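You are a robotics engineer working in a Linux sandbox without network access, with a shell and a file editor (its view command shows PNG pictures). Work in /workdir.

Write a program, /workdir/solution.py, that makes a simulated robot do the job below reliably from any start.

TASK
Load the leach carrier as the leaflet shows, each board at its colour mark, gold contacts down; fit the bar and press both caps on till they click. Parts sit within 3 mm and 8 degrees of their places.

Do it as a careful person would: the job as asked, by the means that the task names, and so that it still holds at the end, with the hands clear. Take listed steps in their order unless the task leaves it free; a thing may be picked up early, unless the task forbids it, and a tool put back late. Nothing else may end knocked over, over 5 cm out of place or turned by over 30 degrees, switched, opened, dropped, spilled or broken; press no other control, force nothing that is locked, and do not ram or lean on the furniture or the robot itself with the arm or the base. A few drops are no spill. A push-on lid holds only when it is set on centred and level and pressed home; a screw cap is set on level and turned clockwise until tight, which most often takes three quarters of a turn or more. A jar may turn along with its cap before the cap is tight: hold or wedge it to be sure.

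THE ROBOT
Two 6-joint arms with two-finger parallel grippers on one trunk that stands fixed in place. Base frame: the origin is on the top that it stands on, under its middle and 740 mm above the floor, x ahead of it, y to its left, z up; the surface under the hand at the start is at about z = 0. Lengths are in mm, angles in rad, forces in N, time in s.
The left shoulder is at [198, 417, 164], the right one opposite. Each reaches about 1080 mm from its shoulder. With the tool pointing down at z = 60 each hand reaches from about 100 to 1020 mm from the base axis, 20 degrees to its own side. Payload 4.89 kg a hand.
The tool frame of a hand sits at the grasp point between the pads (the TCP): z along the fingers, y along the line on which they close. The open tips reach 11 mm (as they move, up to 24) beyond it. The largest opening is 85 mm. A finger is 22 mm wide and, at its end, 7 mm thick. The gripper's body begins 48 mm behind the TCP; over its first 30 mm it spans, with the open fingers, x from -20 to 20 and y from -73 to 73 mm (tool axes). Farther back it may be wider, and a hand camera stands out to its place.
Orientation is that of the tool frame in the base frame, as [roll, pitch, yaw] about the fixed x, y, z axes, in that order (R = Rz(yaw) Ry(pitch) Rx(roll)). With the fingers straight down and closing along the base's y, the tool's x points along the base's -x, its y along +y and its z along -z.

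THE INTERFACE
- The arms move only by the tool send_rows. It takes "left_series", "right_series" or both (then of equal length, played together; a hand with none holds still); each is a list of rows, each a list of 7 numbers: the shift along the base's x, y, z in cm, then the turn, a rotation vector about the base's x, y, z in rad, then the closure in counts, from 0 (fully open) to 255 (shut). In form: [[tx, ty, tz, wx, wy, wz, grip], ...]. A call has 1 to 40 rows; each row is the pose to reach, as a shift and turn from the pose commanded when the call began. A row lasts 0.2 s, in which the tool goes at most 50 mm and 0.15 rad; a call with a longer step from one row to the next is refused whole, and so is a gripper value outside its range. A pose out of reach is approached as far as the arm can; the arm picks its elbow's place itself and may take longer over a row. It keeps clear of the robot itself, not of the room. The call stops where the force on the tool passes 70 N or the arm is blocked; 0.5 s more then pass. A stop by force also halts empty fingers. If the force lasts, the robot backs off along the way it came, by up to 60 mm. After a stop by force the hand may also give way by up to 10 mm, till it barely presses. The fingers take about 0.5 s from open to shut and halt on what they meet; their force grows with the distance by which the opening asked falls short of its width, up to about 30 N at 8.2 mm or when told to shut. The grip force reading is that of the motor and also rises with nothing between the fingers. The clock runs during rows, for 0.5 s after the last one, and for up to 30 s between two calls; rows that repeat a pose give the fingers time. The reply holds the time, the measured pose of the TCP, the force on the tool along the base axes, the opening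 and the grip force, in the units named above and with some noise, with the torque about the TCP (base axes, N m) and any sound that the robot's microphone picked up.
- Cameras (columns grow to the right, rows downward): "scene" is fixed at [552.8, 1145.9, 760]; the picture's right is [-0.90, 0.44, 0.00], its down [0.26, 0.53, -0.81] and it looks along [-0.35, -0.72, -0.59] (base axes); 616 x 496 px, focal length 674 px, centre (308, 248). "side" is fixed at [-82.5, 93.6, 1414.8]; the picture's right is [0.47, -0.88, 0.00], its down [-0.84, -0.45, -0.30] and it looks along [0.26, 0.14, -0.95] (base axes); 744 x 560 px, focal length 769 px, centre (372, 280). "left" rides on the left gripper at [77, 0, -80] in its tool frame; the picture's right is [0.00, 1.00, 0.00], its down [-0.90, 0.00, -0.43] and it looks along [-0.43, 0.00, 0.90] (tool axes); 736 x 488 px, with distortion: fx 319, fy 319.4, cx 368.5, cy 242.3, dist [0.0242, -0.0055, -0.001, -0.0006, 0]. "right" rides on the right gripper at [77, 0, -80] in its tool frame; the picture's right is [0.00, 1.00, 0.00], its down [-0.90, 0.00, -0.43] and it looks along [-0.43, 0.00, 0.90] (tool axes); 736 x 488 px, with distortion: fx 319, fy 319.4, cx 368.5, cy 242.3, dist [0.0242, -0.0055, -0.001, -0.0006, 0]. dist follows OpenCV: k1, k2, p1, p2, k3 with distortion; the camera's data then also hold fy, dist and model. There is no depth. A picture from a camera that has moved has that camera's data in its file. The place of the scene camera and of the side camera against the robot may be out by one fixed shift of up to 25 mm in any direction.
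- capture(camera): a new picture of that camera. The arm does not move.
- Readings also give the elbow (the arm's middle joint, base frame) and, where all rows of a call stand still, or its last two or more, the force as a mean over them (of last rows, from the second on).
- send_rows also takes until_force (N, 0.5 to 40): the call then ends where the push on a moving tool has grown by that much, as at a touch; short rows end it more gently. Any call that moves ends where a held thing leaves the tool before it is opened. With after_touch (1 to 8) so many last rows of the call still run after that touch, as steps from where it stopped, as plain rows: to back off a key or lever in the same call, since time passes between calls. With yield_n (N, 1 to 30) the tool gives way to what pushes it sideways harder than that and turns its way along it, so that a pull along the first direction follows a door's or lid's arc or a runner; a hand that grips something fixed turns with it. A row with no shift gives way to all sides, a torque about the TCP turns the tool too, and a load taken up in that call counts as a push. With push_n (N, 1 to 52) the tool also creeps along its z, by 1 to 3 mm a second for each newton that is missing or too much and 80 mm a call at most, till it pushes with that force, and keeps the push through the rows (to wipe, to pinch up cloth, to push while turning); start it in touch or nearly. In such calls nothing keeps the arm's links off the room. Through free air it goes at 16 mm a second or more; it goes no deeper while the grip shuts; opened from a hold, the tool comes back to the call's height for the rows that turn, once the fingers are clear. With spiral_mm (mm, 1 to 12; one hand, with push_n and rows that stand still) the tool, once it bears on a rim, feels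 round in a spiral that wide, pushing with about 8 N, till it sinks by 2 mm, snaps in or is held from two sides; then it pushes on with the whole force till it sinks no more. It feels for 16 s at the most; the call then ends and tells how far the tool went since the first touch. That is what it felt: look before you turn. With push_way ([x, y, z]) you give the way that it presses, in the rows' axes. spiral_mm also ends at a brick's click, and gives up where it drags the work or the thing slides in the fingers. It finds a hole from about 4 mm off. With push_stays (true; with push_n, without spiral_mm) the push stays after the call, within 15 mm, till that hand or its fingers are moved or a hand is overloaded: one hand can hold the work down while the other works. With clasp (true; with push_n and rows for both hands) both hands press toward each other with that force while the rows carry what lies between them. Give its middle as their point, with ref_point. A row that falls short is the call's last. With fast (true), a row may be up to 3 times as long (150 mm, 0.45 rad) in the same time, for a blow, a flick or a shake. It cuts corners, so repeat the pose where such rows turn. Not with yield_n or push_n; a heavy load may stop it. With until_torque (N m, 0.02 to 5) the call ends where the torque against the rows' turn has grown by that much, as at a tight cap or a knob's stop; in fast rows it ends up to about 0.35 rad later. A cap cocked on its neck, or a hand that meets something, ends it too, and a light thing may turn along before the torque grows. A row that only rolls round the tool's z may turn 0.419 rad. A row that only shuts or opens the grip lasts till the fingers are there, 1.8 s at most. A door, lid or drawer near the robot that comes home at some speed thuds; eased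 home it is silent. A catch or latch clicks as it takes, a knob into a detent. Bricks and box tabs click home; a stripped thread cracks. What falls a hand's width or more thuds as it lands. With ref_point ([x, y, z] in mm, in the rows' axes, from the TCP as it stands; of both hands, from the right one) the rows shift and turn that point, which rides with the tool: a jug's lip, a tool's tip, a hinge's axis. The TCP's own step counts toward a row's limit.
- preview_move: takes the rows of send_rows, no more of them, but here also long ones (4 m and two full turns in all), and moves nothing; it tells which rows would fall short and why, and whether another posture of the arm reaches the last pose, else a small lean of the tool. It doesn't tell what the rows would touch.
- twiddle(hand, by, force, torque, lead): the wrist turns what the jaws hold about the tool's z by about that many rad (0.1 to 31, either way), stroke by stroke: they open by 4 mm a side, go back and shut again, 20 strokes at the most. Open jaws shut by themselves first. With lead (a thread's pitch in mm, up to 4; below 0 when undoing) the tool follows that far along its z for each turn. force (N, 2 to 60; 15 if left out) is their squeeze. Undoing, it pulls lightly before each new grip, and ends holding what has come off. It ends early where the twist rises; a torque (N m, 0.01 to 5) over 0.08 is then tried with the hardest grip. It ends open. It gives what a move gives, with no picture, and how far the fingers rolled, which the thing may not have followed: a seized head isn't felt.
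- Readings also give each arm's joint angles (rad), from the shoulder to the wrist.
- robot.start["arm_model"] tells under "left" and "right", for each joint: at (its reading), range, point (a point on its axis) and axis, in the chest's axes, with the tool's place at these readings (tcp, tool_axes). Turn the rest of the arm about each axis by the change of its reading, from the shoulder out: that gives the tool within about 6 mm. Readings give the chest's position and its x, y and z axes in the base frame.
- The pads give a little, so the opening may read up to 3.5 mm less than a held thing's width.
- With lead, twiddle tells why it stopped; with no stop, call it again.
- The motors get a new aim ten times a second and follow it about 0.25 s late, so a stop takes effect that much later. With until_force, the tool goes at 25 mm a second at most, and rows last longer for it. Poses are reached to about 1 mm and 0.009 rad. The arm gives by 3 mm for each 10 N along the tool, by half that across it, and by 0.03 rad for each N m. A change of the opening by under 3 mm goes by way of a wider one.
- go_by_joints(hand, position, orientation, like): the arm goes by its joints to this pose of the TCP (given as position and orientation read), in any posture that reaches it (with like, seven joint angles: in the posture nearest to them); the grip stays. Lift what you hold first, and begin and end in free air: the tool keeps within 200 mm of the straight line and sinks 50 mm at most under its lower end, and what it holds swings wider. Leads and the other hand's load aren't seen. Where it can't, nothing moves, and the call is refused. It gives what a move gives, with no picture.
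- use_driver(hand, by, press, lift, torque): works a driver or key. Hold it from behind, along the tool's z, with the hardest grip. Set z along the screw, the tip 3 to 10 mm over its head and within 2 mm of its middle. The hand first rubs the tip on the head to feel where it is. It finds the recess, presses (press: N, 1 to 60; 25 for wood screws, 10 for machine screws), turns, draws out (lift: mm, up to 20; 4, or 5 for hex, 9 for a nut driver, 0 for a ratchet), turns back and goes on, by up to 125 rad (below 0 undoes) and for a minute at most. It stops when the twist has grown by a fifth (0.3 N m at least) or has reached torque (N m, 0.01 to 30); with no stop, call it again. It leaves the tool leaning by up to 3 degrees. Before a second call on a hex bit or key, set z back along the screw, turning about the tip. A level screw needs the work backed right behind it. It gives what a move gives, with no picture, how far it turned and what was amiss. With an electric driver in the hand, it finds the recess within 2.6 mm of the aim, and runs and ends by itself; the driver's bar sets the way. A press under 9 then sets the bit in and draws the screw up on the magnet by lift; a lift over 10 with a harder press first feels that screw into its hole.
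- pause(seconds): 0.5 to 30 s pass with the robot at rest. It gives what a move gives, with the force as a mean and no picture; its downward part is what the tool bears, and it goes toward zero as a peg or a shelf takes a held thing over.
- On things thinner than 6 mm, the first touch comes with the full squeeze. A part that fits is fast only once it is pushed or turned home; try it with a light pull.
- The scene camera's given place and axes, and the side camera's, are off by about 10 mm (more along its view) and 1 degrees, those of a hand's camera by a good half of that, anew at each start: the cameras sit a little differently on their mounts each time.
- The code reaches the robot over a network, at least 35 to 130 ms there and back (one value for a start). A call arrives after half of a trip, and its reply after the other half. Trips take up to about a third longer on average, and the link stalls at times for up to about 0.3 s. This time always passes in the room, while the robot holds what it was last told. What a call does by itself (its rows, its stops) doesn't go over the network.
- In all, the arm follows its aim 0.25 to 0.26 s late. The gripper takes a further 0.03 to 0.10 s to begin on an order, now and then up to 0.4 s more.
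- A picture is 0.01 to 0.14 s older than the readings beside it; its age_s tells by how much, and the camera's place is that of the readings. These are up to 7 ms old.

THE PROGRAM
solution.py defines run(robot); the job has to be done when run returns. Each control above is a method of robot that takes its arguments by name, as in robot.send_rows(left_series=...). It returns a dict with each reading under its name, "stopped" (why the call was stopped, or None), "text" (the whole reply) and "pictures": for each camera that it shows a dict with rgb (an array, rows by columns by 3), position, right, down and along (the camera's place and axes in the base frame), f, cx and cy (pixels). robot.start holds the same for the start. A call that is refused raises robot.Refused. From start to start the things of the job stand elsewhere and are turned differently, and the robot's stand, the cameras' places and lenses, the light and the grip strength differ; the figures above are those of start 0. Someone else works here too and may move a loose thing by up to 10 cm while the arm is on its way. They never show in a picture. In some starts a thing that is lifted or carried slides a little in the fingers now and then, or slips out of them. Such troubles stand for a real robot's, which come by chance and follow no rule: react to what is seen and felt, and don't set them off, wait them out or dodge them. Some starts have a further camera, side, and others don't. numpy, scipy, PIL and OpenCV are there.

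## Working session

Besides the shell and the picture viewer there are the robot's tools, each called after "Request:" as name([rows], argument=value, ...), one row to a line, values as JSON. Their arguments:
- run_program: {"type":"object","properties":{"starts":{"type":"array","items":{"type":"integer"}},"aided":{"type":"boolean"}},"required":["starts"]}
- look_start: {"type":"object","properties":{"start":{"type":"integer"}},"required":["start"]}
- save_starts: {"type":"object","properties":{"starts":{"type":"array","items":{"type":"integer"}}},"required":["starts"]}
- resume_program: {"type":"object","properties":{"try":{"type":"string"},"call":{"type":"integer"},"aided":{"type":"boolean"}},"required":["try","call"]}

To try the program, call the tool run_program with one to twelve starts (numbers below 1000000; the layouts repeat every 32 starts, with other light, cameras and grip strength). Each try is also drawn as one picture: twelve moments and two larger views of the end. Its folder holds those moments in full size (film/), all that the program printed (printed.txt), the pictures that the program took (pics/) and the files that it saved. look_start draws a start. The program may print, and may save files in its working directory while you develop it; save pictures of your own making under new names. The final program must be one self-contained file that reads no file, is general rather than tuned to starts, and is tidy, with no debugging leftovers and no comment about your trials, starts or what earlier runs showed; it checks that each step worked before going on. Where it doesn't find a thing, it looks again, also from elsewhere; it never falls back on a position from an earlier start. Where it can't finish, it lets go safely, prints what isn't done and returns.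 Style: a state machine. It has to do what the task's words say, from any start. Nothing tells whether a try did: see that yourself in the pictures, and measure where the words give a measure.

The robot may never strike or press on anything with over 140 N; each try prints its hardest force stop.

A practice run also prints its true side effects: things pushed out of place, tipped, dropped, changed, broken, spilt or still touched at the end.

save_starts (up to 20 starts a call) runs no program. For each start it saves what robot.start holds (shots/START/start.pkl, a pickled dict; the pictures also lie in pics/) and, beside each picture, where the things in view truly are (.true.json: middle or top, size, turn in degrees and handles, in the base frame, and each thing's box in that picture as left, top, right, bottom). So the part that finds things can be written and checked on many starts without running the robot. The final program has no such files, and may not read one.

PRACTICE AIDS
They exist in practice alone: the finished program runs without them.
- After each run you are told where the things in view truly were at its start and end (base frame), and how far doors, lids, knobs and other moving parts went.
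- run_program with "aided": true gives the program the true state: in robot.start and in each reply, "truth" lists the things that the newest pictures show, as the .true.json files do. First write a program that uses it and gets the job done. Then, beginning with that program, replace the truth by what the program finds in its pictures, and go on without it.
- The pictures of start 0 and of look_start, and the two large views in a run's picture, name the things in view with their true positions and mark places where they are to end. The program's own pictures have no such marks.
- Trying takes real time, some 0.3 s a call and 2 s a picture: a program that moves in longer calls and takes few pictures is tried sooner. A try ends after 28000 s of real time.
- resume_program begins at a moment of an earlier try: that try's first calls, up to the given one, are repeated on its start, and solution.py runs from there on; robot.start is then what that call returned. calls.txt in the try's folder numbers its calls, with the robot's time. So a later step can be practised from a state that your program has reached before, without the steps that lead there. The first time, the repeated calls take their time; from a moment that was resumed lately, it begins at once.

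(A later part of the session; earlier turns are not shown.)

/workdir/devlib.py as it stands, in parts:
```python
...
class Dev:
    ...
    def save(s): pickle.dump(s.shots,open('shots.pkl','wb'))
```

Request:
run_program(starts=[212,213,214,215,216,217,218,219,220,221,222,223])

```text
start 212: the program ran to its end; ended at 1012 s after 697 calls; force stops 0; side effects: none; picture: runs/057_start212/film.png
truly, at the start (base frame, mm): leach carrier middle [174.0, 121.0, 29.0], turned -92.0 degrees; green desktop board middle [312.0, 424.0, 23.0], turned 8.0 degrees; green desktop board middle [324.0, 336.0, 23.0], turned 8.0 degrees; green desktop board middle [414.0, -109.0, 23.0], turned 16.0 degrees; yellow divider middle [321.0, 358.0, 23.0], turned 8.0 degrees; blue laptop board middle [280.0, 397.0, 23.0], turned 8.0 degrees; blue laptop board middle [351.0, 407.0, 23.0], turned 8.0 degrees; blue laptop board middle [374.0, -97.0, 23.0], turned 16.0 degrees; blue laptop board middle [443.0, -78.0, 23.0], turned 16.0 degrees; blue laptop board middle [397.0, -182.0, 23.0], turned 16.0 degrees; blue laptop board middle [467.0, -163.0, 23.0], turned 16.0 degrees; yellow divider middle [420.0, -130.0, 23.0], turned 16.0 degrees; red desktop board middle [309.0, 445.0, 23.0], turned 8.0 degrees; red desktop board middle [318.0, 380.0, 23.0], turned 8.0 degrees; red desktop board middle [426.0, -151.0, 23.0], turned 16.0 degrees; grey clamp bar middle [438.0, 198.0, 24.0], turned -91.0 degrees
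truly, at the end (base frame, mm): leach carrier middle [174.0, 120.0, 29.0], turned -91.0 degrees; green desktop board middle [177.0, 200.0, 23.0], turned -1.0 degrees; green desktop board middle [176.0, 180.0, 23.0], turned -1.0 degrees; green desktop board middle [177.0, 220.0, 23.0], turned -1.0 degrees; yellow divider middle [174.0, 160.0, 23.0], turned -1.0 degrees; blue laptop board middle [139.0, 141.0, 23.0], turned -1.0 degrees; blue laptop board middle [209.0, 98.0, 23.0], turned -1.0 degrees; blue laptop board middle [137.0, 121.0, 23.0], turned -1.0 degrees; blue laptop board middle [211.0, 120.0, 23.0], turned -2.0 degrees; blue laptop board middle [138.0, 101.0, 23.0], turned -1.0 degrees; blue laptop board middle [210.0, 139.0, 23.0], turned -2.0 degrees; yellow divider middle [174.0, 80.0, 23.0], turned -1.0 degrees; red desktop board middle [172.0, 60.0, 23.0], turned -1.0 degrees; red desktop board middle [172.0, 40.0, 23.0], turned -1.0 degrees; red desktop board middle [171.0, 20.0, 23.0], turned -1.0 degrees; grey clamp bar middle [174.0, 120.0, 63.0], turned -91.0 degrees
PICK_BOARD: a part slipped out of the fingers
The carrier is loaded and closed.

start 213: the program ran to its end; ended at 927 s after 650 calls; force stops 0; side effects: none; picture: runs/057_start213/film.png
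truly, at the start (base frame, mm): leach carrier middle [291.0, 137.0, 29.0], turned -88.0 degrees; green desktop board middle [351.0, 438.0, 23.0], turned 0.0 degrees; green desktop board middle [351.0, 350.0, 23.0], turned 0.0 degrees; green desktop board middle [275.0, -128.0, 23.0], turned 20.0 degrees; yellow divider middle [351.0, 372.0, 23.0], turned 0.0 degrees; blue laptop board middle [315.0, 416.0, 23.0], turned 0.0 degrees; blue laptop board middle [387.0, 416.0, 23.0], turned 0.0 degrees; blue laptop board middle [234.0, -119.0, 23.0], turned 20.0 degrees; blue laptop board middle [302.0, -95.0, 23.0], turned 20.0 degrees; blue laptop board middle [264.0, -202.0, 23.0], turned 20.0 degrees; blue laptop board middle [332.0, -178.0, 23.0], turned 20.0 degrees; yellow divider middle [283.0, -149.0, 23.0], turned 20.0 degrees; red desktop board middle [351.0, 460.0, 23.0], turned 0.0 degrees; red desktop board middle [351.0, 394.0, 23.0], turned 0.0 degrees; red desktop board middle [290.0, -169.0, 23.0], turned 20.0 degrees; grey clamp bar middle [449.0, 169.0, 24.0], turned 76.0 degrees
truly, at the end (base frame, mm): leach carrier middle [291.0, 137.0, 29.0], turned -88.0 degrees; green desktop board middle [288.0, 217.0, 23.0], turned 2.0 degrees; green desktop board middle [288.0, 197.0, 23.0], turned 2.0 degrees; green desktop board middle [288.0, 237.0, 23.0], turned 2.0 degrees; yellow divider middle [290.0, 177.0, 23.0], turned 2.0 degrees; blue laptop board middle [255.0, 114.0, 23.0], turned 2.0 degrees; blue laptop board middle [326.0, 158.0, 23.0], turned 2.0 degrees; blue laptop board middle [255.0, 134.0, 23.0], turned 2.0 degrees; blue laptop board middle [328.0, 119.0, 23.0], turned 2.0 degrees; blue laptop board middle [255.0, 156.0, 23.0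], turned 2.0 degrees; blue laptop board middle [327.0, 138.0, 23.0], turned 2.0 degrees; yellow divider middle [292.0, 98.0, 23.0], turned 2.0 degrees; red desktop board middle [293.0, 77.0, 23.0], turned 2.0 degrees; red desktop board middle [294.0, 58.0, 23.0], turned 2.0 degrees; red desktop board middle [295.0, 37.0, 23.0], turned 2.0 degrees; grey clamp bar middle [291.0, 137.0, 63.0], turned 92.0 degrees
PICK_BOARD: a part slipped out of the fingers
PICK_BOARD: a part slipped out of the fingers
INSERT_BOARD: a part slipped out of the fingers
The carrier is loaded and closed.

start 214: the program ran to its end; ended at 844 s after 561 calls; force stops 0; side effects: none; picture: runs/057_start214/film.png
truly, at the start (base frame, mm): leach carrier middle [267.0, 64.0, 29.0], turned -2.0 degrees; green desktop board middle [359.0, 396.0, 23.0], turned 10.0 degrees; green desktop board middle [374.0, 309.0, 23.0], turned 10.0 degrees; green desktop board middle [366.0, -105.0, 23.0], turned -11.0 degrees; yellow divider middle [370.0, 331.0, 23.0], turned 10.0 degrees; blue laptop board middle [327.0, 368.0, 23.0], turned 10.0 degrees; blue laptop board middle [398.0, 381.0, 23.0], turned 10.0 degrees; blue laptop board middle [335.0, -77.0, 23.0], turned -11.0 degrees; blue laptop board middle [405.0, -90.0, 23.0], turned -11.0 degrees; blue laptop board middle [318.0, -163.0, 23.0], turned -11.0 degrees; blue laptop board middle [389.0, -177.0, 23.0], turned -11.0 degrees; yellow divider middle [362.0, -127.0, 23.0], turned -11.0 degrees; red desktop board middle [355.0, 417.0, 23.0], turned 10.0 degrees; red desktop board middle [366.0, 352.0, 23.0], turned 10.0 degrees; red desktop board middle [358.0, -148.0, 23.0], turned -11.0 degrees; grey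 clamp bar middle [459.0, 112.0, 24.0], turned -92.0 degrees
truly, at the end (base frame, mm): leach carrier middle [267.0, 64.0, 29.0], turned -3.0 degrees; green desktop board middle [207.0, 66.0, 23.0], turned 87.0 degrees; green desktop board middle [187.0, 68.0, 23.0], turned 87.0 degrees; green desktop board middle [167.0, 69.0, 23.0], turned 87.0 degrees; yellow divider middle [308.0, 63.0, 23.0], turned 87.0 degrees; blue laptop board middle [269.0, 100.0, 23.0], turned 87.0 degrees; blue laptop board middle [290.0, 100.0, 23.0], turned 87.0 degrees; blue laptop board middle [285.0, 27.0, 23.0], turned 87.0 degrees; blue laptop board middle [249.0, 101.0, 23.0], turned 87.0 degrees; blue laptop board middle [246.0, 30.0, 23.0], turned 88.0 degrees; blue laptop board middle [265.0, 28.0, 23.0], turned 87.0 degrees; yellow divider middle [228.0, 67.0, 23.0], turned -93.0 degrees; red desktop board middle [346.0, 61.0, 23.0], turned 87.0 degrees; red desktop board middle [326.0, 61.0, 23.0], turned 87.0 degrees; red desktop board middle [367.0, 60.0, 23.0], turned 87.0 degrees; grey clamp bar middle [268.0, 64.0, 63.0], turned -2.0 degrees
PICK_BOARD: the fingers met something on their way to a part
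The carrier is loaded and closed.

start 215: the program ran to its end; ended at 1072 s after 736 calls; force stops 0; side effects: none; picture: runs/057_start215/film.png
truly, at the start (base frame, mm): leach carrier middle [228.0, 108.0, 29.0], turned -81.0 degrees; green desktop board middle [335.0, 404.0, 23.0], turned -3.0 degrees; green desktop board middle [331.0, 316.0, 23.0], turned -3.0 degrees; green desktop board middle [379.0, -135.0, 23.0], turned -25.0 degrees; yellow divider middle [332.0, 338.0, 23.0], turned -3.0 degrees; blue laptop board middle [298.0, 383.0, 23.0], turned -3.0 degrees; blue laptop board middle [370.0, 380.0, 23.0], turned -3.0 degrees; blue laptop board middle [355.0, -100.0, 23.0], turned -25.0 degrees; blue laptop board middle [420.0, -130.0, 23.0], turned -25.0 degrees; blue laptop board middle [318.0, -179.0, 23.0], turned -25.0 degrees; blue laptop board middle [383.0, -210.0, 23.0], turned -25.0 degrees; yellow divider middle [369.0, -155.0, 23.0], turned -25.0 degrees; red desktop board middle [336.0, 426.0, 23.0], turned -3.0 degrees; red desktop board middle [333.0, 360.0, 23.0], turned -3.0 degrees; red desktop board middle [360.0, -175.0, 23.0], turned -25.0 degrees; grey clamp bar middle [416.0, 121.0, 24.0], turned 83.0 degrees
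truly, at the end (base frame, mm): leach carrier middle [227.0, 108.0, 29.0], turned -81.0 degrees; green desktop board middle [214.0, 186.0, 23.0], turned 9.0 degrees; green desktop board middle [218.0, 167.0, 23.0], turned 9.0 degrees; green desktop board middle [211.0, 207.0, 23.0], turned 9.0 degrees; yellow divider middle [234.0, 68.0, 23.0], turned -171.0 degrees; blue laptop board middle [263.0, 113.0, 23.0], turned 9.0 degrees; blue laptop board middle [259.0, 133.0, 23.0], turned 9.0 degrees; blue laptop board middle [189.0, 122.0, 23.0], turned 9.0 degrees; blue laptop board middle [266.0, 94.0, 23.0], turned 9.0 degrees; blue laptop board middle [195.0, 82.0, 23.0], turned 9.0 degrees; blue laptop board middle [191.0, 102.0, 23.0], turned 9.0 degrees; yellow divider middle [220.0, 147.0, 23.0], turned -171.0 degrees; red desktop board middle [236.0, 48.0, 23.0], turned 9.0 degrees; red desktop board middle [239.0, 29.0, 23.0], turned 9.0 degrees; red desktop board middle [244.0, 9.0, 23.0], turned 9.0 degrees; grey clamp bar middle [228.0, 108.0, 63.0], turned 99.0 degrees
INSERT_BOARD: a part slipped out of the fingers
The carrier is loaded and closed.

start 216: the program ran to its end; ended at 871 s after 585 calls; force stops 0; side effects: none; picture: runs/057_start216/film.png
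truly, at the start (base frame, mm): leach carrier middle [270.0, 196.0, 29.0], turned 168.0 degrees; green desktop board middle [361.0, 495.0, 23.0], turned 4.0 degrees; green desktop board middle [367.0, 407.0, 23.0], turned 4.0 degrees; green desktop board middle [350.0, 39.0, 23.0], turned -1.0 degrees; yellow divider middle [365.0, 429.0, 23.0], turned 4.0 degrees; blue laptop board middle [326.0, 470.0, 23.0], turned 4.0 degrees; blue laptop board middle [398.0, 475.0, 23.0], turned 4.0 degrees; blue laptop board middle [315.0, 62.0, 23.0], turned -1.0 degrees; blue laptop board middle [387.0, 60.0, 23.0], turned -1.0 degrees; blue laptop board middle [313.0, -26.0, 23.0], turned -1.0 degrees; blue laptop board middle [385.0, -28.0, 23.0], turned -1.0 degrees; yellow divider middle [350.0, 17.0, 23.0], turned -1.0 degrees; red desktop board middle [359.0, 517.0, 23.0], turned 4.0 degrees; red desktop board middle [364.0, 451.0, 23.0], turned 4.0 degrees; red desktop board middle [349.0, -5.0, 23.0], turned -1.0 degrees; grey clamp bar middle [489.0, 194.0, 24.0], turned -82.0 degrees
truly, at the end (base frame, mm): leach carrier middle [270.0, 195.0, 29.0], turned 168.0 degrees; green desktop board middle [328.0, 182.0, 23.0], turned -102.0 degrees; green desktop board middle [347.0, 178.0, 23.0], turned -102.0 degrees; green desktop board middle [368.0, 174.0, 23.0], turned -102.0 degrees; yellow divider middle [231.0, 203.0, 23.0], turned -102.0 degrees; blue laptop board middle [263.0, 160.0, 23.0], turned -102.0 degrees; blue laptop board middle [242.0, 165.0, 23.0], turned -102.0 degrees; blue laptop board middle [257.0, 234.0, 23.0], turned -102.0 degrees; blue laptop board middle [282.0, 155.0, 23.0], turned -102.0 degrees; blue laptop board middle [297.0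, 227.0, 23.0], turned -102.0 degrees; blue laptop board middle [278.0, 231.0, 23.0], turned -102.0 degrees; yellow divider middle [309.0, 186.0, 23.0], turned 78.0 degrees; red desktop board middle [213.0, 208.0, 23.0], turned -102.0 degrees; red desktop board middle [192.0, 213.0, 23.0], turned -102.0 degrees; red desktop board middle [172.0, 215.0, 23.0], turned -102.0 degrees; grey clamp bar middle [270.0, 195.0, 63.0], turned -12.0 degrees
PICK_BOARD: a part slipped out of the fingers
PICK_BOARD: a part slipped out of the fingers
The carrier is loaded and closed.

start 217: the program ran to its end; ended at 968 s after 678 calls; force stops 0; side effects: none; picture: runs/057_start217/film.png
truly, at the start (base frame, mm): leach carrier middle [272.0, 97.0, 29.0], turned 173.0 degrees; green desktop board middle [250.0, 409.0, 23.0], turned -21.0 degrees; green desktop board middle [219.0, 326.0, 23.0], turned -21.0 degrees; green desktop board middle [317.0, -112.0, 23.0], turned -6.0 degrees; yellow divider middle [227.0, 347.0, 23.0], turned -21.0 degrees; blue laptop board middle [209.0, 401.0, 23.0], turned -21.0 degrees; blue laptop board middle [276.0, 375.0, 23.0], turned -21.0 degrees; blue laptop board middle [284.0, -86.0, 23.0], turned -6.0 degrees; blue laptop board middle [356.0, -94.0, 23.0], turned -6.0 degrees; blue laptop board middle [274.0, -174.0, 23.0], turned -6.0 degrees; blue laptop board middle [346.0, -182.0, 23.0], turned -6.0 degrees; yellow divider middle [315.0, -134.0, 23.0], turned -6.0 degrees; red desktop board middle [258.0, 429.0, 23.0], turned -21.0 degrees; red desktop board middle [235.0, 368.0, 23.0], turned -21.0 degrees; red desktop board middle [312.0, -156.0, 23.0], turned -6.0 degrees; grey clamp bar middle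 [457.0, 129.0, 24.0], turned -91.0 degrees
truly, at the end (base frame, mm): leach carrier middle [274.0, 97.0, 29.0], turned 173.0 degrees; green desktop board middle [333.0, 89.0, 23.0], turned -97.0 degrees; green desktop board middle [353.0, 86.0, 23.0], turned -97.0 degrees; green desktop board middle [373.0, 84.0, 23.0], turned -97.0 degrees; yellow divider middle [313.0, 93.0, 23.0], turned 83.0 degrees; blue laptop board middle [259.0, 136.0, 23.0], turned -97.0 degrees; blue laptop board middle [278.0, 133.0, 23.0], turned -97.0 degrees; blue laptop board middle [298.0, 131.0, 23.0], turned -97.0 degrees; blue laptop board middle [250.0, 64.0, 23.0], turned -97.0 degrees; blue laptop board middle [269.0, 60.0, 23.0], turned -97.0 degrees; blue laptop board middle [289.0, 58.0, 23.0], turned -97.0 degrees; yellow divider middle [234.0, 101.0, 23.0], turned -97.0 degrees; red desktop board middle [195.0, 107.0, 23.0], turned -97.0 degrees; red desktop board middle [214.0, 104.0, 23.0], turned -97.0 degrees; red desktop board middle [174.0, 109.0, 23.0], turned -97.0 degrees; grey clamp bar middle [274.0, 97.0, 63.0], turned -7.0 degrees
PICK_BOARD: a part slipped out of the fingers
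INSERT_BOARD: a part slipped out of the fingers
The carrier is loaded and closed.

start 218: the program ran to its end; ended at 797 s after 536 calls; force stops 0; side effects: none; picture: runs/057_start218/film.png
truly, at the start (base frame, mm): leach carrier middle [232.0, 187.0, 29.0], turned 146.0 degrees; green desktop board middle [348.0, 472.0, 23.0], turned 4.0 degrees; green desktop board middle [353.0, 385.0, 23.0], turned 4.0 degrees; green desktop board middle [246.0, -42.0, 23.0], turned 4.0 degrees; yellow divider middle [352.0, 406.0, 23.0], turned 4.0 degrees; blue laptop board middle [313.0, 448.0, 23.0], turned 4.0 degrees; blue laptop board middle [385.0, 453.0, 23.0], turned 4.0 degrees; blue laptop board middle [209.0, -22.0, 23.0], turned 4.0 degrees; blue laptop board middle [281.0, -18.0, 23.0], turned 4.0 degrees; blue laptop board middle [214.0, -110.0, 23.0], turned 4.0 degrees; blue laptop board middle [286.0, -105.0, 23.0], turned 4.0 degrees; yellow divider middle [248.0, -64.0, 23.0], turned 4.0 degrees; red desktop board middle [347.0, 494.0, 23.0], turned 4.0 degrees; red desktop board middle [351.0, 428.0, 23.0], turned 4.0 degrees; red desktop board middle [249.0, -86.0, 23.0], turned 4.0 degrees; grey clamp bar middle [456.0, 202.0, 24.0], turned -93.0 degrees
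truly, at the end (base frame, mm): leach carrier middle [232.0, 186.0, 29.0], turned 146.0 degrees; green desktop board middle [299.0, 142.0, 23.0], turned -124.0 degrees; green desktop board middle [281.0, 152.0, 23.0], turned -124.0 degrees; green desktop board middle [314.0, 130.0, 23.0], turned -124.0 degrees; yellow divider middle [267.0, 164.0, 23.0], turned -124.0 degrees; blue laptop board middle [236.0, 227.0, 23.0], turned -124.0 degrees; blue laptop board middle [195.0, 167.0, 23.0], turned -124.0 degrees; blue laptop board middle [252.0, 217.0, 23.0], turned -124.0 degrees; blue laptop board middle [212.0, 156.0, 23.0], turned -124.0 degrees; blue laptop board middle [268.0, 205.0, 23.0], turned -124.0 degrees; blue laptop board middle [228.0, 145.0, 23.0], turned -124.0 degrees; yellow divider middle [198.0, 209.0, 23.0], turned -124.0 degrees; red desktop board middle [182.0, 220.0, 23.0], turned -124.0 degrees; red desktop board middle [165.0, 231.0, 23.0], turned -124.0 degrees; red desktop board middle [149.0, 243.0, 23.0], turned -124.0 degrees; grey clamp bar middle [231.0, 187.0, 63.0], turned -34.0 degrees
The carrier is loaded and closed.

start 219: the program ran to its end; ended at 776 s after 556 calls; force stops 0; side effects: none; picture: runs/057_start219/film.png
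truly, at the start (base frame, mm): leach carrier middle [236.0, 137.0, 29.0], turned -157.0 degrees; green desktop board middle [399.0, 407.0, 23.0], turned -24.0 degrees; green desktop board middle [362.0, 327.0, 23.0], turned -24.0 degrees; green desktop board middle [278.0, -141.0, 23.0], turned 30.0 degrees; yellow divider middle [371.0, 347.0, 23.0], turned -24.0 degrees; blue laptop board middle [357.0, 402.0, 23.0], turned -24.0 degrees; blue laptop board middle [422.0, 372.0, 23.0], turned -24.0 degrees; blue laptop board middle [236.0, -139.0, 23.0], turned 30.0 degrees; blue laptop board middle [298.0, -104.0, 23.0], turned 30.0 degrees; blue laptop board middle [279.0, -216.0, 23.0], turned 30.0 degrees; blue laptop board middle [342.0, -180.0, 23.0], turned 30.0 degrees; yellow divider middle [289.0, -160.0, 23.0], turned 30.0 degrees; red desktop board middle [408.0, 427.0, 23.0], turned -24.0 degrees; red desktop board middle [381.0, 367.0, 23.0], turned -24.0 degrees; red desktop board middle [300.0, -179.0, 23.0], turned 30.0 degrees; grey clamp bar middle [463.0, 120.0, 24.0], turned -90.0 degrees
truly, at the end (base frame, mm): leach carrier middle [236.0, 138.0, 29.0], turned -157.0 degrees; green desktop board middle [292.0, 162.0, 23.0], turned -67.0 degrees; green desktop board middle [310.0, 169.0, 23.0], turned -67.0 degrees; green desktop board middle [328.0, 177.0, 23.0], turned -67.0 degrees; yellow divider middle [199.0, 121.0, 23.0], turned 113.0 degrees; blue laptop board middle [233.0, 96.0, 23.0], turned -67.0 degrees; blue laptop board middle [251.0, 104.0, 23.0], turned -67.0 degrees; blue laptop board middle [222.0, 171.0, 23.0], turned -67.0 degrees; blue laptop board middle [269.0, 112.0, 23.0], turned -67.0 degrees; blue laptop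 board middle [241.0, 178.0, 23.0], turned -67.0 degrees; blue laptop board middle [204.0, 163.0, 23.0], turned -67.0 degrees; yellow divider middle [273.0, 152.0, 23.0], turned -67.0 degrees; red desktop board middle [162.0, 107.0, 23.0], turned -67.0 degrees; red desktop board middle [181.0, 115.0, 23.0], turned -67.0 degrees; red desktop board middle [144.0, 99.0, 23.0], turned -67.0 degrees; grey clamp bar middle [235.0, 138.0, 63.0], turned 23.0 degrees
The carrier is loaded and closed.

start 220: the program ran to its end; ended at 847 s after 559 calls; force stops 0; side effects: none; picture: runs/057_start220/film.png
truly, at the start (base frame, mm): leach carrier middle [245.0, 103.0, 29.0], turned 24.0 degrees; green desktop board middle [346.0, 389.0, 23.0], turned -10.0 degrees; green desktop board middle [331.0, 302.0, 23.0], turned -10.0 degrees; green desktop board middle [313.0, -99.0, 23.0], turned -10.0 degrees; yellow divider middle [335.0, 324.0, 23.0], turned -10.0 degrees; blue laptop board middle [307.0, 373.0, 23.0], turned -10.0 degrees; blue laptop board middle [378.0, 361.0, 23.0], turned -10.0 degrees; blue laptop board middle [281.0, -72.0, 23.0], turned -10.0 degrees; blue laptop board middle [352.0, -84.0, 23.0], turned -10.0 degrees; blue laptop board middle [267.0, -158.0, 23.0], turned -10.0 degrees; blue laptop board middle [338.0, -171.0, 23.0], turned -10.0 degrees; yellow divider middle [309.0, -121.0, 23.0], turned -10.0 degrees; red desktop board middle [350.0, 411.0, 23.0], turned -10.0 degrees; red desktop board middle [339.0, 346.0, 23.0], turned -10.0 degrees; red desktop board middle [306.0, -143.0, 23.0], turned -10.0 degrees; grey clamp bar middle [463.0, 94.0, 24.0], turned -98.0 degrees
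truly, at the end (base frame, mm): leach carrier middle [244.0, 102.0, 29.0], turned 24.0 degrees; green desktop board middle [171.0, 68.0, 23.0], turned 114.0 degrees; green desktop board middle [189.0, 78.0, 23.0], turned 114.0 degrees; green desktop board middle [153.0, 61.0, 23.0], turned 114.0 degrees; yellow divider middle [208.0, 85.0, 23.0], turned -66.0 degrees; blue laptop board middle [277.0, 77.0, 23.0], turned 114.0 degrees; blue laptop board middle [211.0, 127.0, 23.0], turned 114.0 degrees; blue laptop board middle [248.0, 143.0, 23.0], turned 114.0 degrees; blue laptop board middle [230.0, 134.0, 23.0], turned 114.0 degrees; blue laptop board middle [259.0, 69.0, 23.0], turned 114.0 degrees; blue laptop board middle [240.0, 59.0, 23.0], turned 114.0 degrees; yellow divider middle [280.0, 118.0, 23.0], turned 114.0 degrees; red desktop board middle [300.0, 125.0, 23.0], turned 114.0 degrees; red desktop board middle [316.0, 134.0, 23.0], turned 114.0 degrees; red desktop board middle [336.0, 142.0, 23.0], turned 114.0 degrees; grey clamp bar middle [245.0, 101.0, 63.0], turned 24.0 degrees
The carrier is loaded and closed.

start 221: the program ran to its end; ended at 679 s after 514 calls; force stops 0; side effects: none; picture: runs/057_start221/film.png
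truly, at the start (base frame, mm): leach carrier middle [272.0, 169.0, 29.0], turned -93.0 degrees; green desktop board middle [372.0, 461.0, 23.0], turned -6.0 degrees; green desktop board middle [364.0, 373.0, 23.0], turned -6.0 degrees; green desktop board middle [269.0, -41.0, 23.0], turned -6.0 degrees; yellow divider middle [366.0, 395.0, 23.0], turned -6.0 degrees; blue laptop board middle [334.0, 442.0, 23.0], turned -6.0 degrees; blue laptop board middle [406.0, 435.0, 23.0], turned -6.0 degrees; blue laptop board middle [235.0, -15.0, 23.0], turned -6.0 degrees; blue laptop board middle [307.0, -23.0, 23.0], turned -6.0 degrees; blue laptop board middle [226.0, -103.0, 23.0], turned -6.0 degrees; blue laptop board middle [298.0, -110.0, 23.0], turned -6.0 degrees; yellow divider middle [267.0, -63.0, 23.0], turned -6.0 degrees; red desktop board middle [374.0, 483.0, 23.0], turned -6.0 degrees; red desktop board middle [368.0, 417.0, 23.0], turned -6.0 degrees; red desktop board middle [264.0, -85.0, 23.0], turned -6.0 degrees; grey clamp bar middle [405.0, 146.0, 24.0], turned -90.0 degrees
truly, at the end (base frame, mm): leach carrier middle [271.0, 169.0, 29.0], turned -93.0 degrees; green desktop board middle [275.0, 249.0, 23.0], turned -3.0 degrees; green desktop board middle [273.0, 229.0, 23.0], turned -3.0 degrees; green desktop board middle [276.0, 269.0, 23.0], turned -3.0 degrees; yellow divider middle [273.0, 209.0, 23.0], turned 177.0 degrees; blue laptop board middle [306.0, 167.0, 23.0], turned -3.0 degrees; blue laptop board middle [307.0, 187.0, 23.0], turned -3.0 degrees; blue laptop board middle [305.0, 147.0, 23.0], turned -3.0 degrees; blue laptop board middle [236.0, 192.0, 23.0], turned -3.0 degrees; blue laptop board middle [233.0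, 151.0, 23.0], turned -3.0 degrees; blue laptop board middle [235.0, 171.0, 23.0], turned -3.0 degrees; yellow divider middle [268.0, 130.0, 23.0], turned -3.0 degrees; red desktop board middle [267.0, 109.0, 23.0], turned -3.0 degrees; red desktop board middle [267.0, 89.0, 23.0], turned -3.0 degrees; red desktop board middle [266.0, 69.0, 23.0], turned -3.0 degrees; grey clamp bar middle [272.0, 169.0, 63.0], turned -93.0 degrees
The carrier is loaded and closed.

start 222: the program ran to its end; ended at 1025 s after 685 calls; force stops 0; side effects: none; picture: runs/057_start222/film.png
truly, at the start (base frame, mm): leach carrier middle [218.0, 181.0, 29.0], turned 24.0 degrees; green desktop board middle [319.0, 432.0, 23.0], turned 8.0 degrees; green desktop board middle [331.0, 345.0, 23.0], turned 8.0 degrees; green desktop board middle [320.0, -48.0, 23.0], turned -7.0 degrees; yellow divider middle [328.0, 367.0, 23.0], turned 8.0 degrees; blue laptop board middle [286.0, 405.0, 23.0], turned 8.0 degrees; blue laptop board middle [357.0, 415.0, 23.0], turned 8.0 degrees; blue laptop board middle [287.0, -22.0, 23.0], turned -7.0 degrees; blue laptop board middle [359.0, -30.0, 23.0], turned -7.0 degrees; blue laptop board middle [277.0, -110.0, 23.0], turned -7.0 degrees; blue laptop board middle [349.0, -118.0, 23.0], turned -7.0 degrees; yellow divider middle [318.0, -70.0, 23.0], turned -7.0 degrees; red desktop board middle [316.0, 454.0, 23.0], turned 8.0 degrees; red desktop board middle [325.0, 389.0, 23.0], turned 8.0 degrees; red desktop board middle [315.0, -92.0, 23.0], turned -7.0 degrees; grey clamp bar middle [442.0, 117.0, 24.0], turned -85.0 degrees
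truly, at the end (base frame, mm): leach carrier middle [219.0, 183.0, 29.0], turned 23.0 degrees; green desktop board middle [163.0, 159.0, 23.0], turned 113.0 degrees; green desktop board middle [145.0, 151.0, 23.0], turned 113.0 degrees; green desktop board middle [127.0, 143.0, 23.0], turned 113.0 degrees; yellow divider middle [256.0, 198.0, 23.0], turned 113.0 degrees; blue laptop board middle [251.0, 156.0, 23.0], turned 113.0 degrees; blue laptop board middle [185.0, 208.0, 23.0], turned 113.0 degrees; blue laptop board middle [223.0, 224.0, 23.0], turned 113.0 degrees; blue laptop board middle [204.0, 216.0, 23.0], turned 113.0 degrees; blue laptop board middle [233.0, 149.0, 23.0], turned 113.0 degrees; blue laptop board middle [213.0, 140.0, 23.0], turned 113.0 degrees; yellow divider middle [180.0, 167.0, 23.0], turned -67.0 degrees; red desktop board middle [274.0, 207.0, 23.0], turned 113.0 degrees; red desktop board middle [292.0, 215.0, 23.0], turned 113.0 degrees; red desktop board middle [310.0, 222.0, 23.0], turned 113.0 degrees; grey clamp bar middle [219.0, 182.0, 63.0], turned 23.0 degrees
INSERT_BOARD: a part slipped out of the fingers
PICK_BAR: the fingers missed a part
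The carrier is loaded and closed.

start 223: the program ran to its end; ended at 709 s after 507 calls; force stops 0; side effects: none; picture: runs/057_start223/film.png
truly, at the start (base frame, mm): leach carrier middle [335.0, 121.0, 29.0], turned -90.0 degrees; green desktop board middle [249.0, 386.0, 23.0], turned -6.0 degrees; green desktop board middle [241.0, 298.0, 23.0], turned -6.0 degrees; green desktop board middle [321.0, -118.0, 23.0], turned -20.0 degrees; yellow divider middle [243.0, 320.0, 23.0], turned -6.0 degrees; blue laptop board middle [211.0, 367.0, 23.0], turned -6.0 degrees; blue laptop board middle [283.0, 360.0, 23.0], turned -6.0 degrees; blue laptop board middle [295.0, -85.0, 23.0], turned -20.0 degrees; blue laptop board middle [363.0, -109.0, 23.0], turned -20.0 degrees; blue laptop board middle [265.0, -168.0, 23.0], turned -20.0 degrees; blue laptop board middle [333.0, -192.0, 23.0], turned -20.0 degrees; yellow divider middle [314.0, -139.0, 23.0], turned -20.0 degrees; red desktop board middle [251.0, 408.0, 23.0], turned -6.0 degrees; red desktop board middle [245.0, 342.0, 23.0], turned -6.0 degrees; red desktop board middle [306.0, -159.0, 23.0], turned -20.0 degrees; grey clamp bar middle [465.0, 164.0, 24.0], turned 82.0 degrees
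truly, at the end (base frame, mm): leach carrier middle [334.0, 121.0, 29.0], turned -90.0 degrees; green desktop board middle [333.0, 200.0, 23.0], turned 0.0 degrees; green desktop board middle [334.0, 181.0, 23.0], turned 0.0 degrees; green desktop board middle [334.0, 221.0, 23.0], turned 0.0 degrees; yellow divider middle [335.0, 81.0, 23.0], turned -180.0 degrees; blue laptop board middle [298.0, 121.0, 23.0], turned 0.0 degrees; blue laptop board middle [298.0, 141.0, 23.0], turned 0.0 degrees; blue laptop board middle [371.0, 122.0, 23.0], turned 0.0 degrees; blue laptop board middle [370.0, 100.0, 23.0], turned 0.0 degrees; blue laptop board middle [298.0, 101.0, 23.0], turned 0.0 degrees; blue laptop board middle [370.0, 141.0, 23.0], turned 0.0 degrees; yellow divider middle [334.0, 162.0, 23.0], turned -180.0 degrees; red desktop board middle [335.0, 61.0, 23.0], turned 0.0 degrees; red desktop board middle [336.0, 41.0, 23.0], turned 0.0 degrees; red desktop board middle [335.0, 21.0, 23.0], turned 0.0 degrees; grey clamp bar middle [334.0, 120.0, 63.0], turned 90.0 degrees
The carrier is loaded and closed.
```

```bash
cd /workdir; ls runs/057_start212 runs/057_start212/film; cat runs/057_start212/printed.txt | head -20; cp solution.py final_run57.py
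```

```text
runs/057_start212:
calls.txt
film
film.png
pics
printed.txt
solution.py

runs/057_start212/film:
00_0s.png
01_38s.png
02_78s.png
03_116s.png
04_168s.png
05_234s.png
06_366s.png
07_505s.png
08_659s.png
09_776s.png
10_912s.png
11_1012s.png
PICK_BOARD: a part slipped out of the fingers
The carrier is loaded and closed.
```

View /workdir/runs/057_start212/film.png

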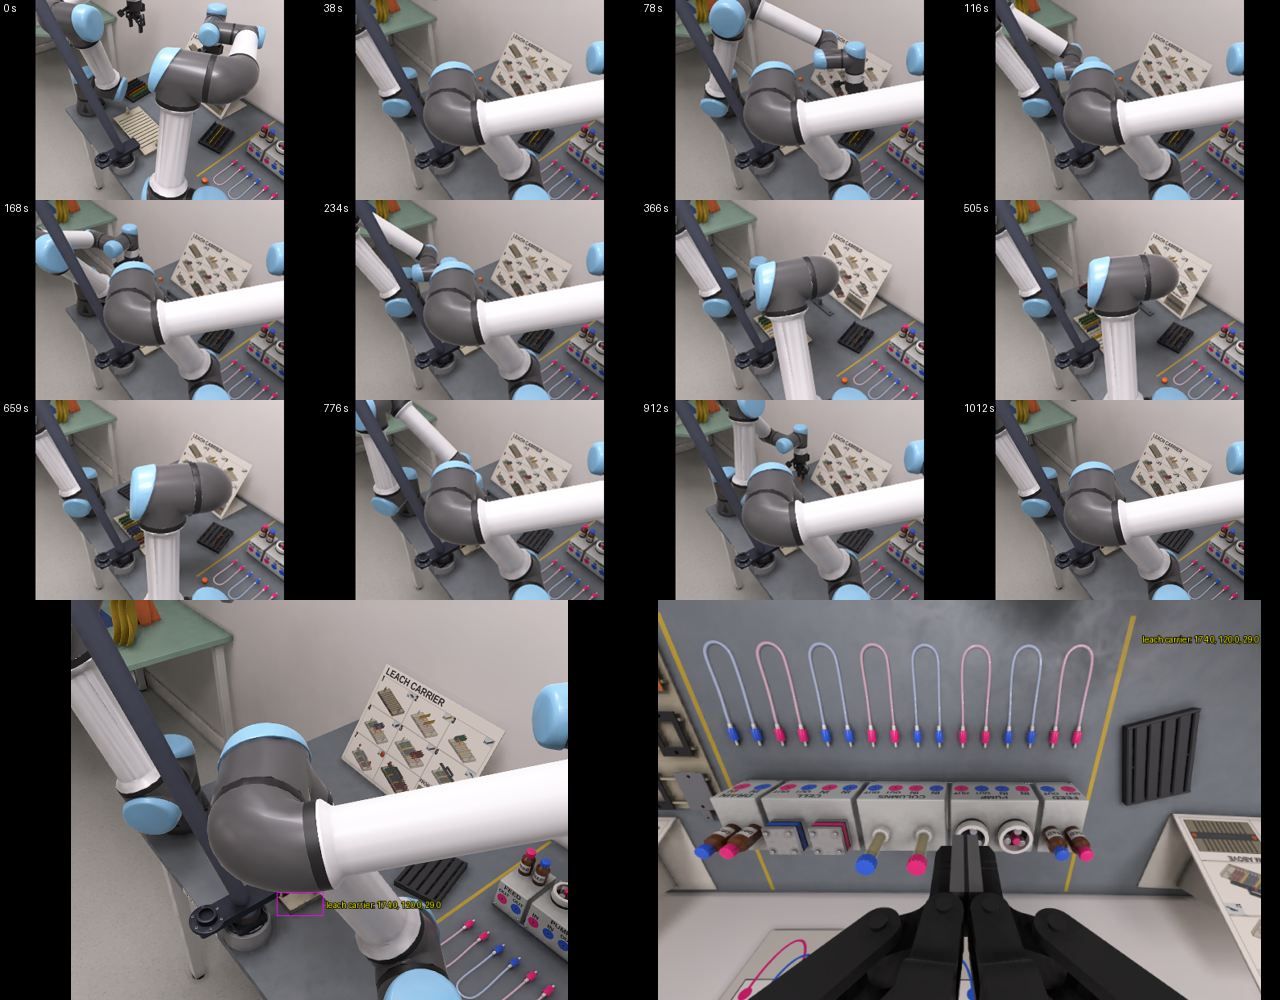

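```bash
cd /workdir; for s in 212 213 214 215 216 217 218 219 220 221 222 223; do echo $s $(ls runs/057_start$s/pics/*.png | wc -l) $(ls runs/057_start$s/pics/*.png | tail -2); done; tail -25 runs/057_start212/calls.txt | cut -c1-220; grep -c snap runs/057_start*/calls.txt; sed -n 2470,2609p solution.py
```

```text
212 96 runs/057_start212/pics/728_right.png runs/057_start212/pics/740_right.png
213 103 runs/057_start213/pics/682_left.png runs/057_start213/pics/692_left.png
214 83 runs/057_start214/pics/588_left.png runs/057_start214/pics/597_left.png
215 118 runs/057_start215/pics/771_left.png runs/057_start215/pics/781_left.png
216 92 runs/057_start216/pics/607_left.png runs/057_start216/pics/619_left.png
217 98 runs/057_start217/pics/712_right.png runs/057_start217/pics/721_right.png
218 78 runs/057_start218/pics/564_right.png runs/057_start218/pics/574_right.png
219 80 runs/057_start219/pics/580_left.png runs/057_start219/pics/591_left.png
220 78 runs/057_start220/pics/588_left.png runs/057_start220/pics/597_left.png
221 78 runs/057_start221/pics/540_right.png runs/057_start221/pics/548_right.png
222 103 runs/057_start222/pics/719_left.png runs/057_start222/pics/729_left.png
223 78 runs/057_start223/pics/531_left.png runs/057_start223/pics/542_left.png
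673 971.6 s send_rows
674 973.1 s send_rows
675 974.5 s send_rows
676 976.7 s send_rows
677 977.7 s send_rows
678 978.8 s send_rows
679 980.2 s send_rows
680 982.0 s send_rows
681 982.1 s preview_move
682 982.2 s preview_move
683 986.1 s send_rows
684 986.2 s capture
685 987.6 s send_rows
686 989.1 s send_rows
687 990.5 s send_rows
688 991.9 s send_rows
689 995.4 s send_rows
690 998.2 s send_rows
691 999.6 s send_rows
692 1001.2 s send_rows
693 1002.7 s send_rows
694 1005.1 s send_rows
695 1006.7 s send_rows
696 1006.9 s preview_move
697 1011.9 s send_rows
runs/057_start212/calls.txt:0
runs/057_start213/calls.txt:0
runs/057_start214/calls.txt:0
runs/057_start215/calls.txt:0
runs/057_start216/calls.txt:0
runs/057_start217/calls.txt:0
runs/057_start218/calls.txt:0
runs/057_start219/calls.txt:0
runs/057_start220/calls.txt:0
runs/057_start221/calls.txt:0
runs/057_start222/calls.txt:0
runs/057_start223/calls.txt:0

    def cap_seat(self, post):
        return apply(self.carrier.frame, (post, 0.0, POST_SHOULDER + BAR_THICKNESS))

    def cap_seats(self, post):
        return cap_grasps(self.cap_seat(post), self.lean, heading(self.carrier.frame))

    def seek_cap(self):
        if not self.bare_posts:
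            return State.WITHDRAW
        for view in self.overviews():
            places = spot_caps(view, self.trays)[:len(self.bare_posts)]
            if places:
                self.cap = max(places, key=lambda place: distance(place, ARM_BASE["right"]))
                self.ground = TopView(next(self.views_over(self.cap, 330), view), 0.0, around(self.cap, 240), 3.0)
                return State.PICK_CAP
        raise Trouble("no cap is to be seen")

    def choose_cap_grasp(self):
        """The tool pose at the cap that is clearest of other things; chooses the hand, its lean and the post too."""
        ground = self.ground
        crowded = ground.valid & ~ground.bareness() & ~ground.near(self.cap, 20)
        crowded &= ground_level(ground.points, self.trays) == 0

        def cost(tool):
            crowding = crowded[ground.cells(apply(tool, GRIPPER_HULL))].mean()
            return 60 * crowding + 20 * (not fingers_fit(tool, CAP_GAP, self.trays)) + 8 * self.repeats(tool)

        for lean in CAP_LEANS:
            self.lean = lean
            strains = {(hand, post): min(map(hand.strain, self.cap_seats(post))) for hand in self.hands
                       for post in self.bare_posts}
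            hands = [hand for hand in self.hands if any(strains[hand, post] < STRAINED for post in self.bare_posts)]
            with suppress(Trouble):
                tool = self.easiest(cap_grasps(self.cap, self.lean), hands, cost)
                self.post = min(self.bare_posts, key=lambda post: strains[self.hand, post])
                return tool
        raise Trouble("no hand can bring a cap to a post")

    def pick_cap(self):
        tool, hand = self.choose_cap_grasp(), self.hand
        self.tried.append(tool)
        hand.travel(raised(tool, 70.0), 60.0)
        exact = measure_cap(hand.look(), self.cap)
        if exact is None:
            raise Trouble("a cap is not where it was")
        hand.pinch(shifted(tool, exact - self.cap), CAP_GAP, (0.0, 0.0, -18.0), CAP_PINCH, (0.6, 1.0, 2.0))
        self.held = pose(*apply(inverse(hand.tool), exact) * (1, 0, 1))
        hand.rise(SAFE_HEIGHT + 20)
        return State.FIT_CAP

    def fit_cap(self):
        hand = self.use(self.holder)
        tool = self.easiest(self.cap_seats(self.post), [hand])
        hand.travel(raised(tool, 50.0))
        if not self.sight_carrier(hand.look()):
            return State.FIT_CAP
        seat = shifted(tool, self.cap_seat(self.post) - apply(tool, self.held[:3, 3]))
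        hand.heard_snap = False
        self.lower_over_pins(seat, ON_PIN)
        if not hand.heard_snap:
            hand.feel_down(seat[2, 3] - 10.0, 20.0, 1.0)
        hand.set_gap(CAP_GAP)
        return State.PRESS_CAP

    def press_cap(self):
        """Feels for the cap's top, and presses on it unless the cap has clicked already."""
        hand, seat = self.hand, self.cap_seat(self.post)
        height = hand.touch(shifted(hand.tool, (seat - hand.tool[:3, 3]) * (1, 1, 0)), seat[2] + CAP_HEIGHT)
        if height is not None and height > -2.5 and not hand.heard_snap:
            hand.feel_down(hand.tool[2, 3] - 16.0, 35.0, 1.0)
        hand.rise(SAFE_HEIGHT + 20)
        if height is None or not hand.heard_snap:
            raise Trouble("a cap has not clicked")
        self.bare_posts.remove(self.post)
        self.note_progress()
        return State.SEEK_CAP

    # States: ending, and what follows trouble

    def withdraw(self):
        for hand in self.hands:
            hand.park()
        return State.END

    def put_back(self):
        """Sets the held part down where it was picked up, or else straight below the hand."""
        hand = self.use(self.holder)
        with suppress(Trouble):
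            hand.travel(raised(hand.picked_at, HOVER))
        hand.feel_down(0.0, 3.0, 3.0)
        hand.set_gap(hand.gap + 6.0)
        hand.rise(SAFE_HEIGHT + 20)

    def set_down(self):
        """Starts afresh with a part that cannot be passed on or fitted the way it is held."""
        self.put_back()
        return self.search_state()

    def give_up(self):
        if self.holder:
            self.put_back()
        return State.WITHDRAW

    def search_state(self):
        """The state that goes for the next part when the hands are empty."""
        if self.loading:
            return State.CHOOSE_BOARD
        return State.SEEK_CAP if self.carrier.bar_fitted else State.FIND_BAR

    def recover(self, state, trouble):
        """The state to go on with after trouble in this one."""
        if state in (State.GIVE_UP, State.WITHDRAW):
            return State.END
        if isinstance(trouble, Dropped) and self.loading:
            self.stray.frame, self.stray.attempts = trouble.tool @ self.held, 0
        elif isinstance(trouble, Dropped) and not self.carrier.bar_fitted:
            self.bar = trouble.tool @ self.held
        if self.holder:
            stuck = state in REGRIP and self.visits[state] % 3 == 0
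            return RETRY[state] if state in RETRY and not stuck else State.SET_DOWN
        if state in (State.SURVEY, State.CALIBRATE, State.READ_MARKS):
            return State.SURVEY
        if state is State.READ_RACKS:
            return State.READ_RACKS
        return self.search_state()


def run(robot):
    job, state = Job(robot), State.SURVEY
    while state is not State.END:
        job.visits[state] += 1
        if job.visits[state] > MOST_VISITS:
            state = State.GIVE_UP
        try:
            state = getattr(job, state.name.lower())()
        except (Trouble, robot.Refused) as trouble:
            print(f"{state.name}: {trouble}")
            state = job.recover(state, trouble)
    print("Not done: " + ", ".join(job.undone()) if job.undone() else "The carrier is loaded and closed.")
```

```bash
cd /workdir; cat > ends.py <<'E'
import sys,glob,re
from PIL import Image,ImageDraw
run=sys.argv[1]
ds=sorted(glob.glob(f'runs/{int(run):03d}_start*'))
W=Image.new('RGB',(4*480,((len(ds)+3)//4)*386))
for i,d in enumerate(ds):
    f=sorted(glob.glob(d+'/film/11_*'))[0]
    im=Image.open(f).convert('RGB').resize((480,386)); ImageDraw.Draw(im).text((4,4),d[-8:],fill='yellow')
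    W.paste(im,(i%4*480,i//4*386))
W.save('v/ends.png')
E
python3 ends.py 57; grep -n "def park" -A22 solution.py
```

```text
1239:    def parked(self):
1240-        return np.linalg.norm(self.tool[:3, 3] - PARK[self.name][:3, 3]) < 15
1241-
1242-    def eye_at(self, tool):
1243-        return (tool @ CAMERA_ON_TOOL @ twist(self.mount))[:3, 3]
1244-
1245-    def look(self):
1246-        picture = self.robot.capture(camera=self.name)["pictures"][self.name]
1247-        return View(picture, self.tool, self.gap, self.mount, self.gains)
1248-
1249-    # Judging poses
1250-
1251-    def _wrist(self, tool):
1252-        """The wrist's distance from the arm's axis, its height, and the yaw that leaves it unwound."""
1253-        wrist = apply(tool, (0, 0, -WRIST_LENGTH))
1254-        dx, dy = wrist[:2] - ARM_BASE[self.name]
1255-        radius = max(np.hypot(dx, dy), WRIST_OFFSET + 1)
1256-        return radius, wrist[2], np.arctan2(dy, dx) + self.handedness * np.arcsin(WRIST_OFFSET / radius)
1257-
1258-    def strain(self, tool):
1259-        """Zero for an easy pose, more as it nears the limits of the arm or the robot's own body."""
1260-        radius, height, neutral = self._wrist(tool)
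1261-        stretch = np.hypot(np.sqrt(radius ** 2 - WRIST_OFFSET ** 2) - 100, height - SHOULDER_HEIGHT)
--
1370:    def park(self):
1371-        """Goes out of the other arm's way, by its joints if no straight way is left."""
1372-        park = PARK[self.name]
1373-        if not self.parked and not self.try_travel(park):
1374-            self.rise(SAFE_HEIGHT + 80)
1375-            self._note(self.robot.go_by_joints(hand=self.name, position=park[:3, 3].tolist(),
1376-                                               orientation=Rotation.from_matrix(park[:3, :3]).as_euler("xyz").tolist()))
1377-
1378-    def travel(self, target, gap=None):
1379-        if not self.try_travel(target, gap):
1380-            raise Trouble(f"the {self.name} arm finds no way")
1381-
1382-    def settle(self, target, point, room):
1383-        """Brings a point that rides with the tool to where the target pose has it, to within room
1384-        along the fingers' width, across them and in height; or until the tool rests on something."""
1385-        level = pose(yaw=heading(target))[:3, :3]
1386-        for attempt in range(10):
1387-            miss = apply(target, point) - apply(self.tool, point)
1388-            turn = np.linalg.norm(turn_between(self.tool, target))
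1389-            if np.all(np.abs(miss @ level) < np.multiply(room, 1 + 0.1 * attempt)) and turn < 0.009 or self.push > 6.0:
1390-                break
1391-            self.move(target if turn > 0.006 else shifted(self.tool, miss))
1392-
```

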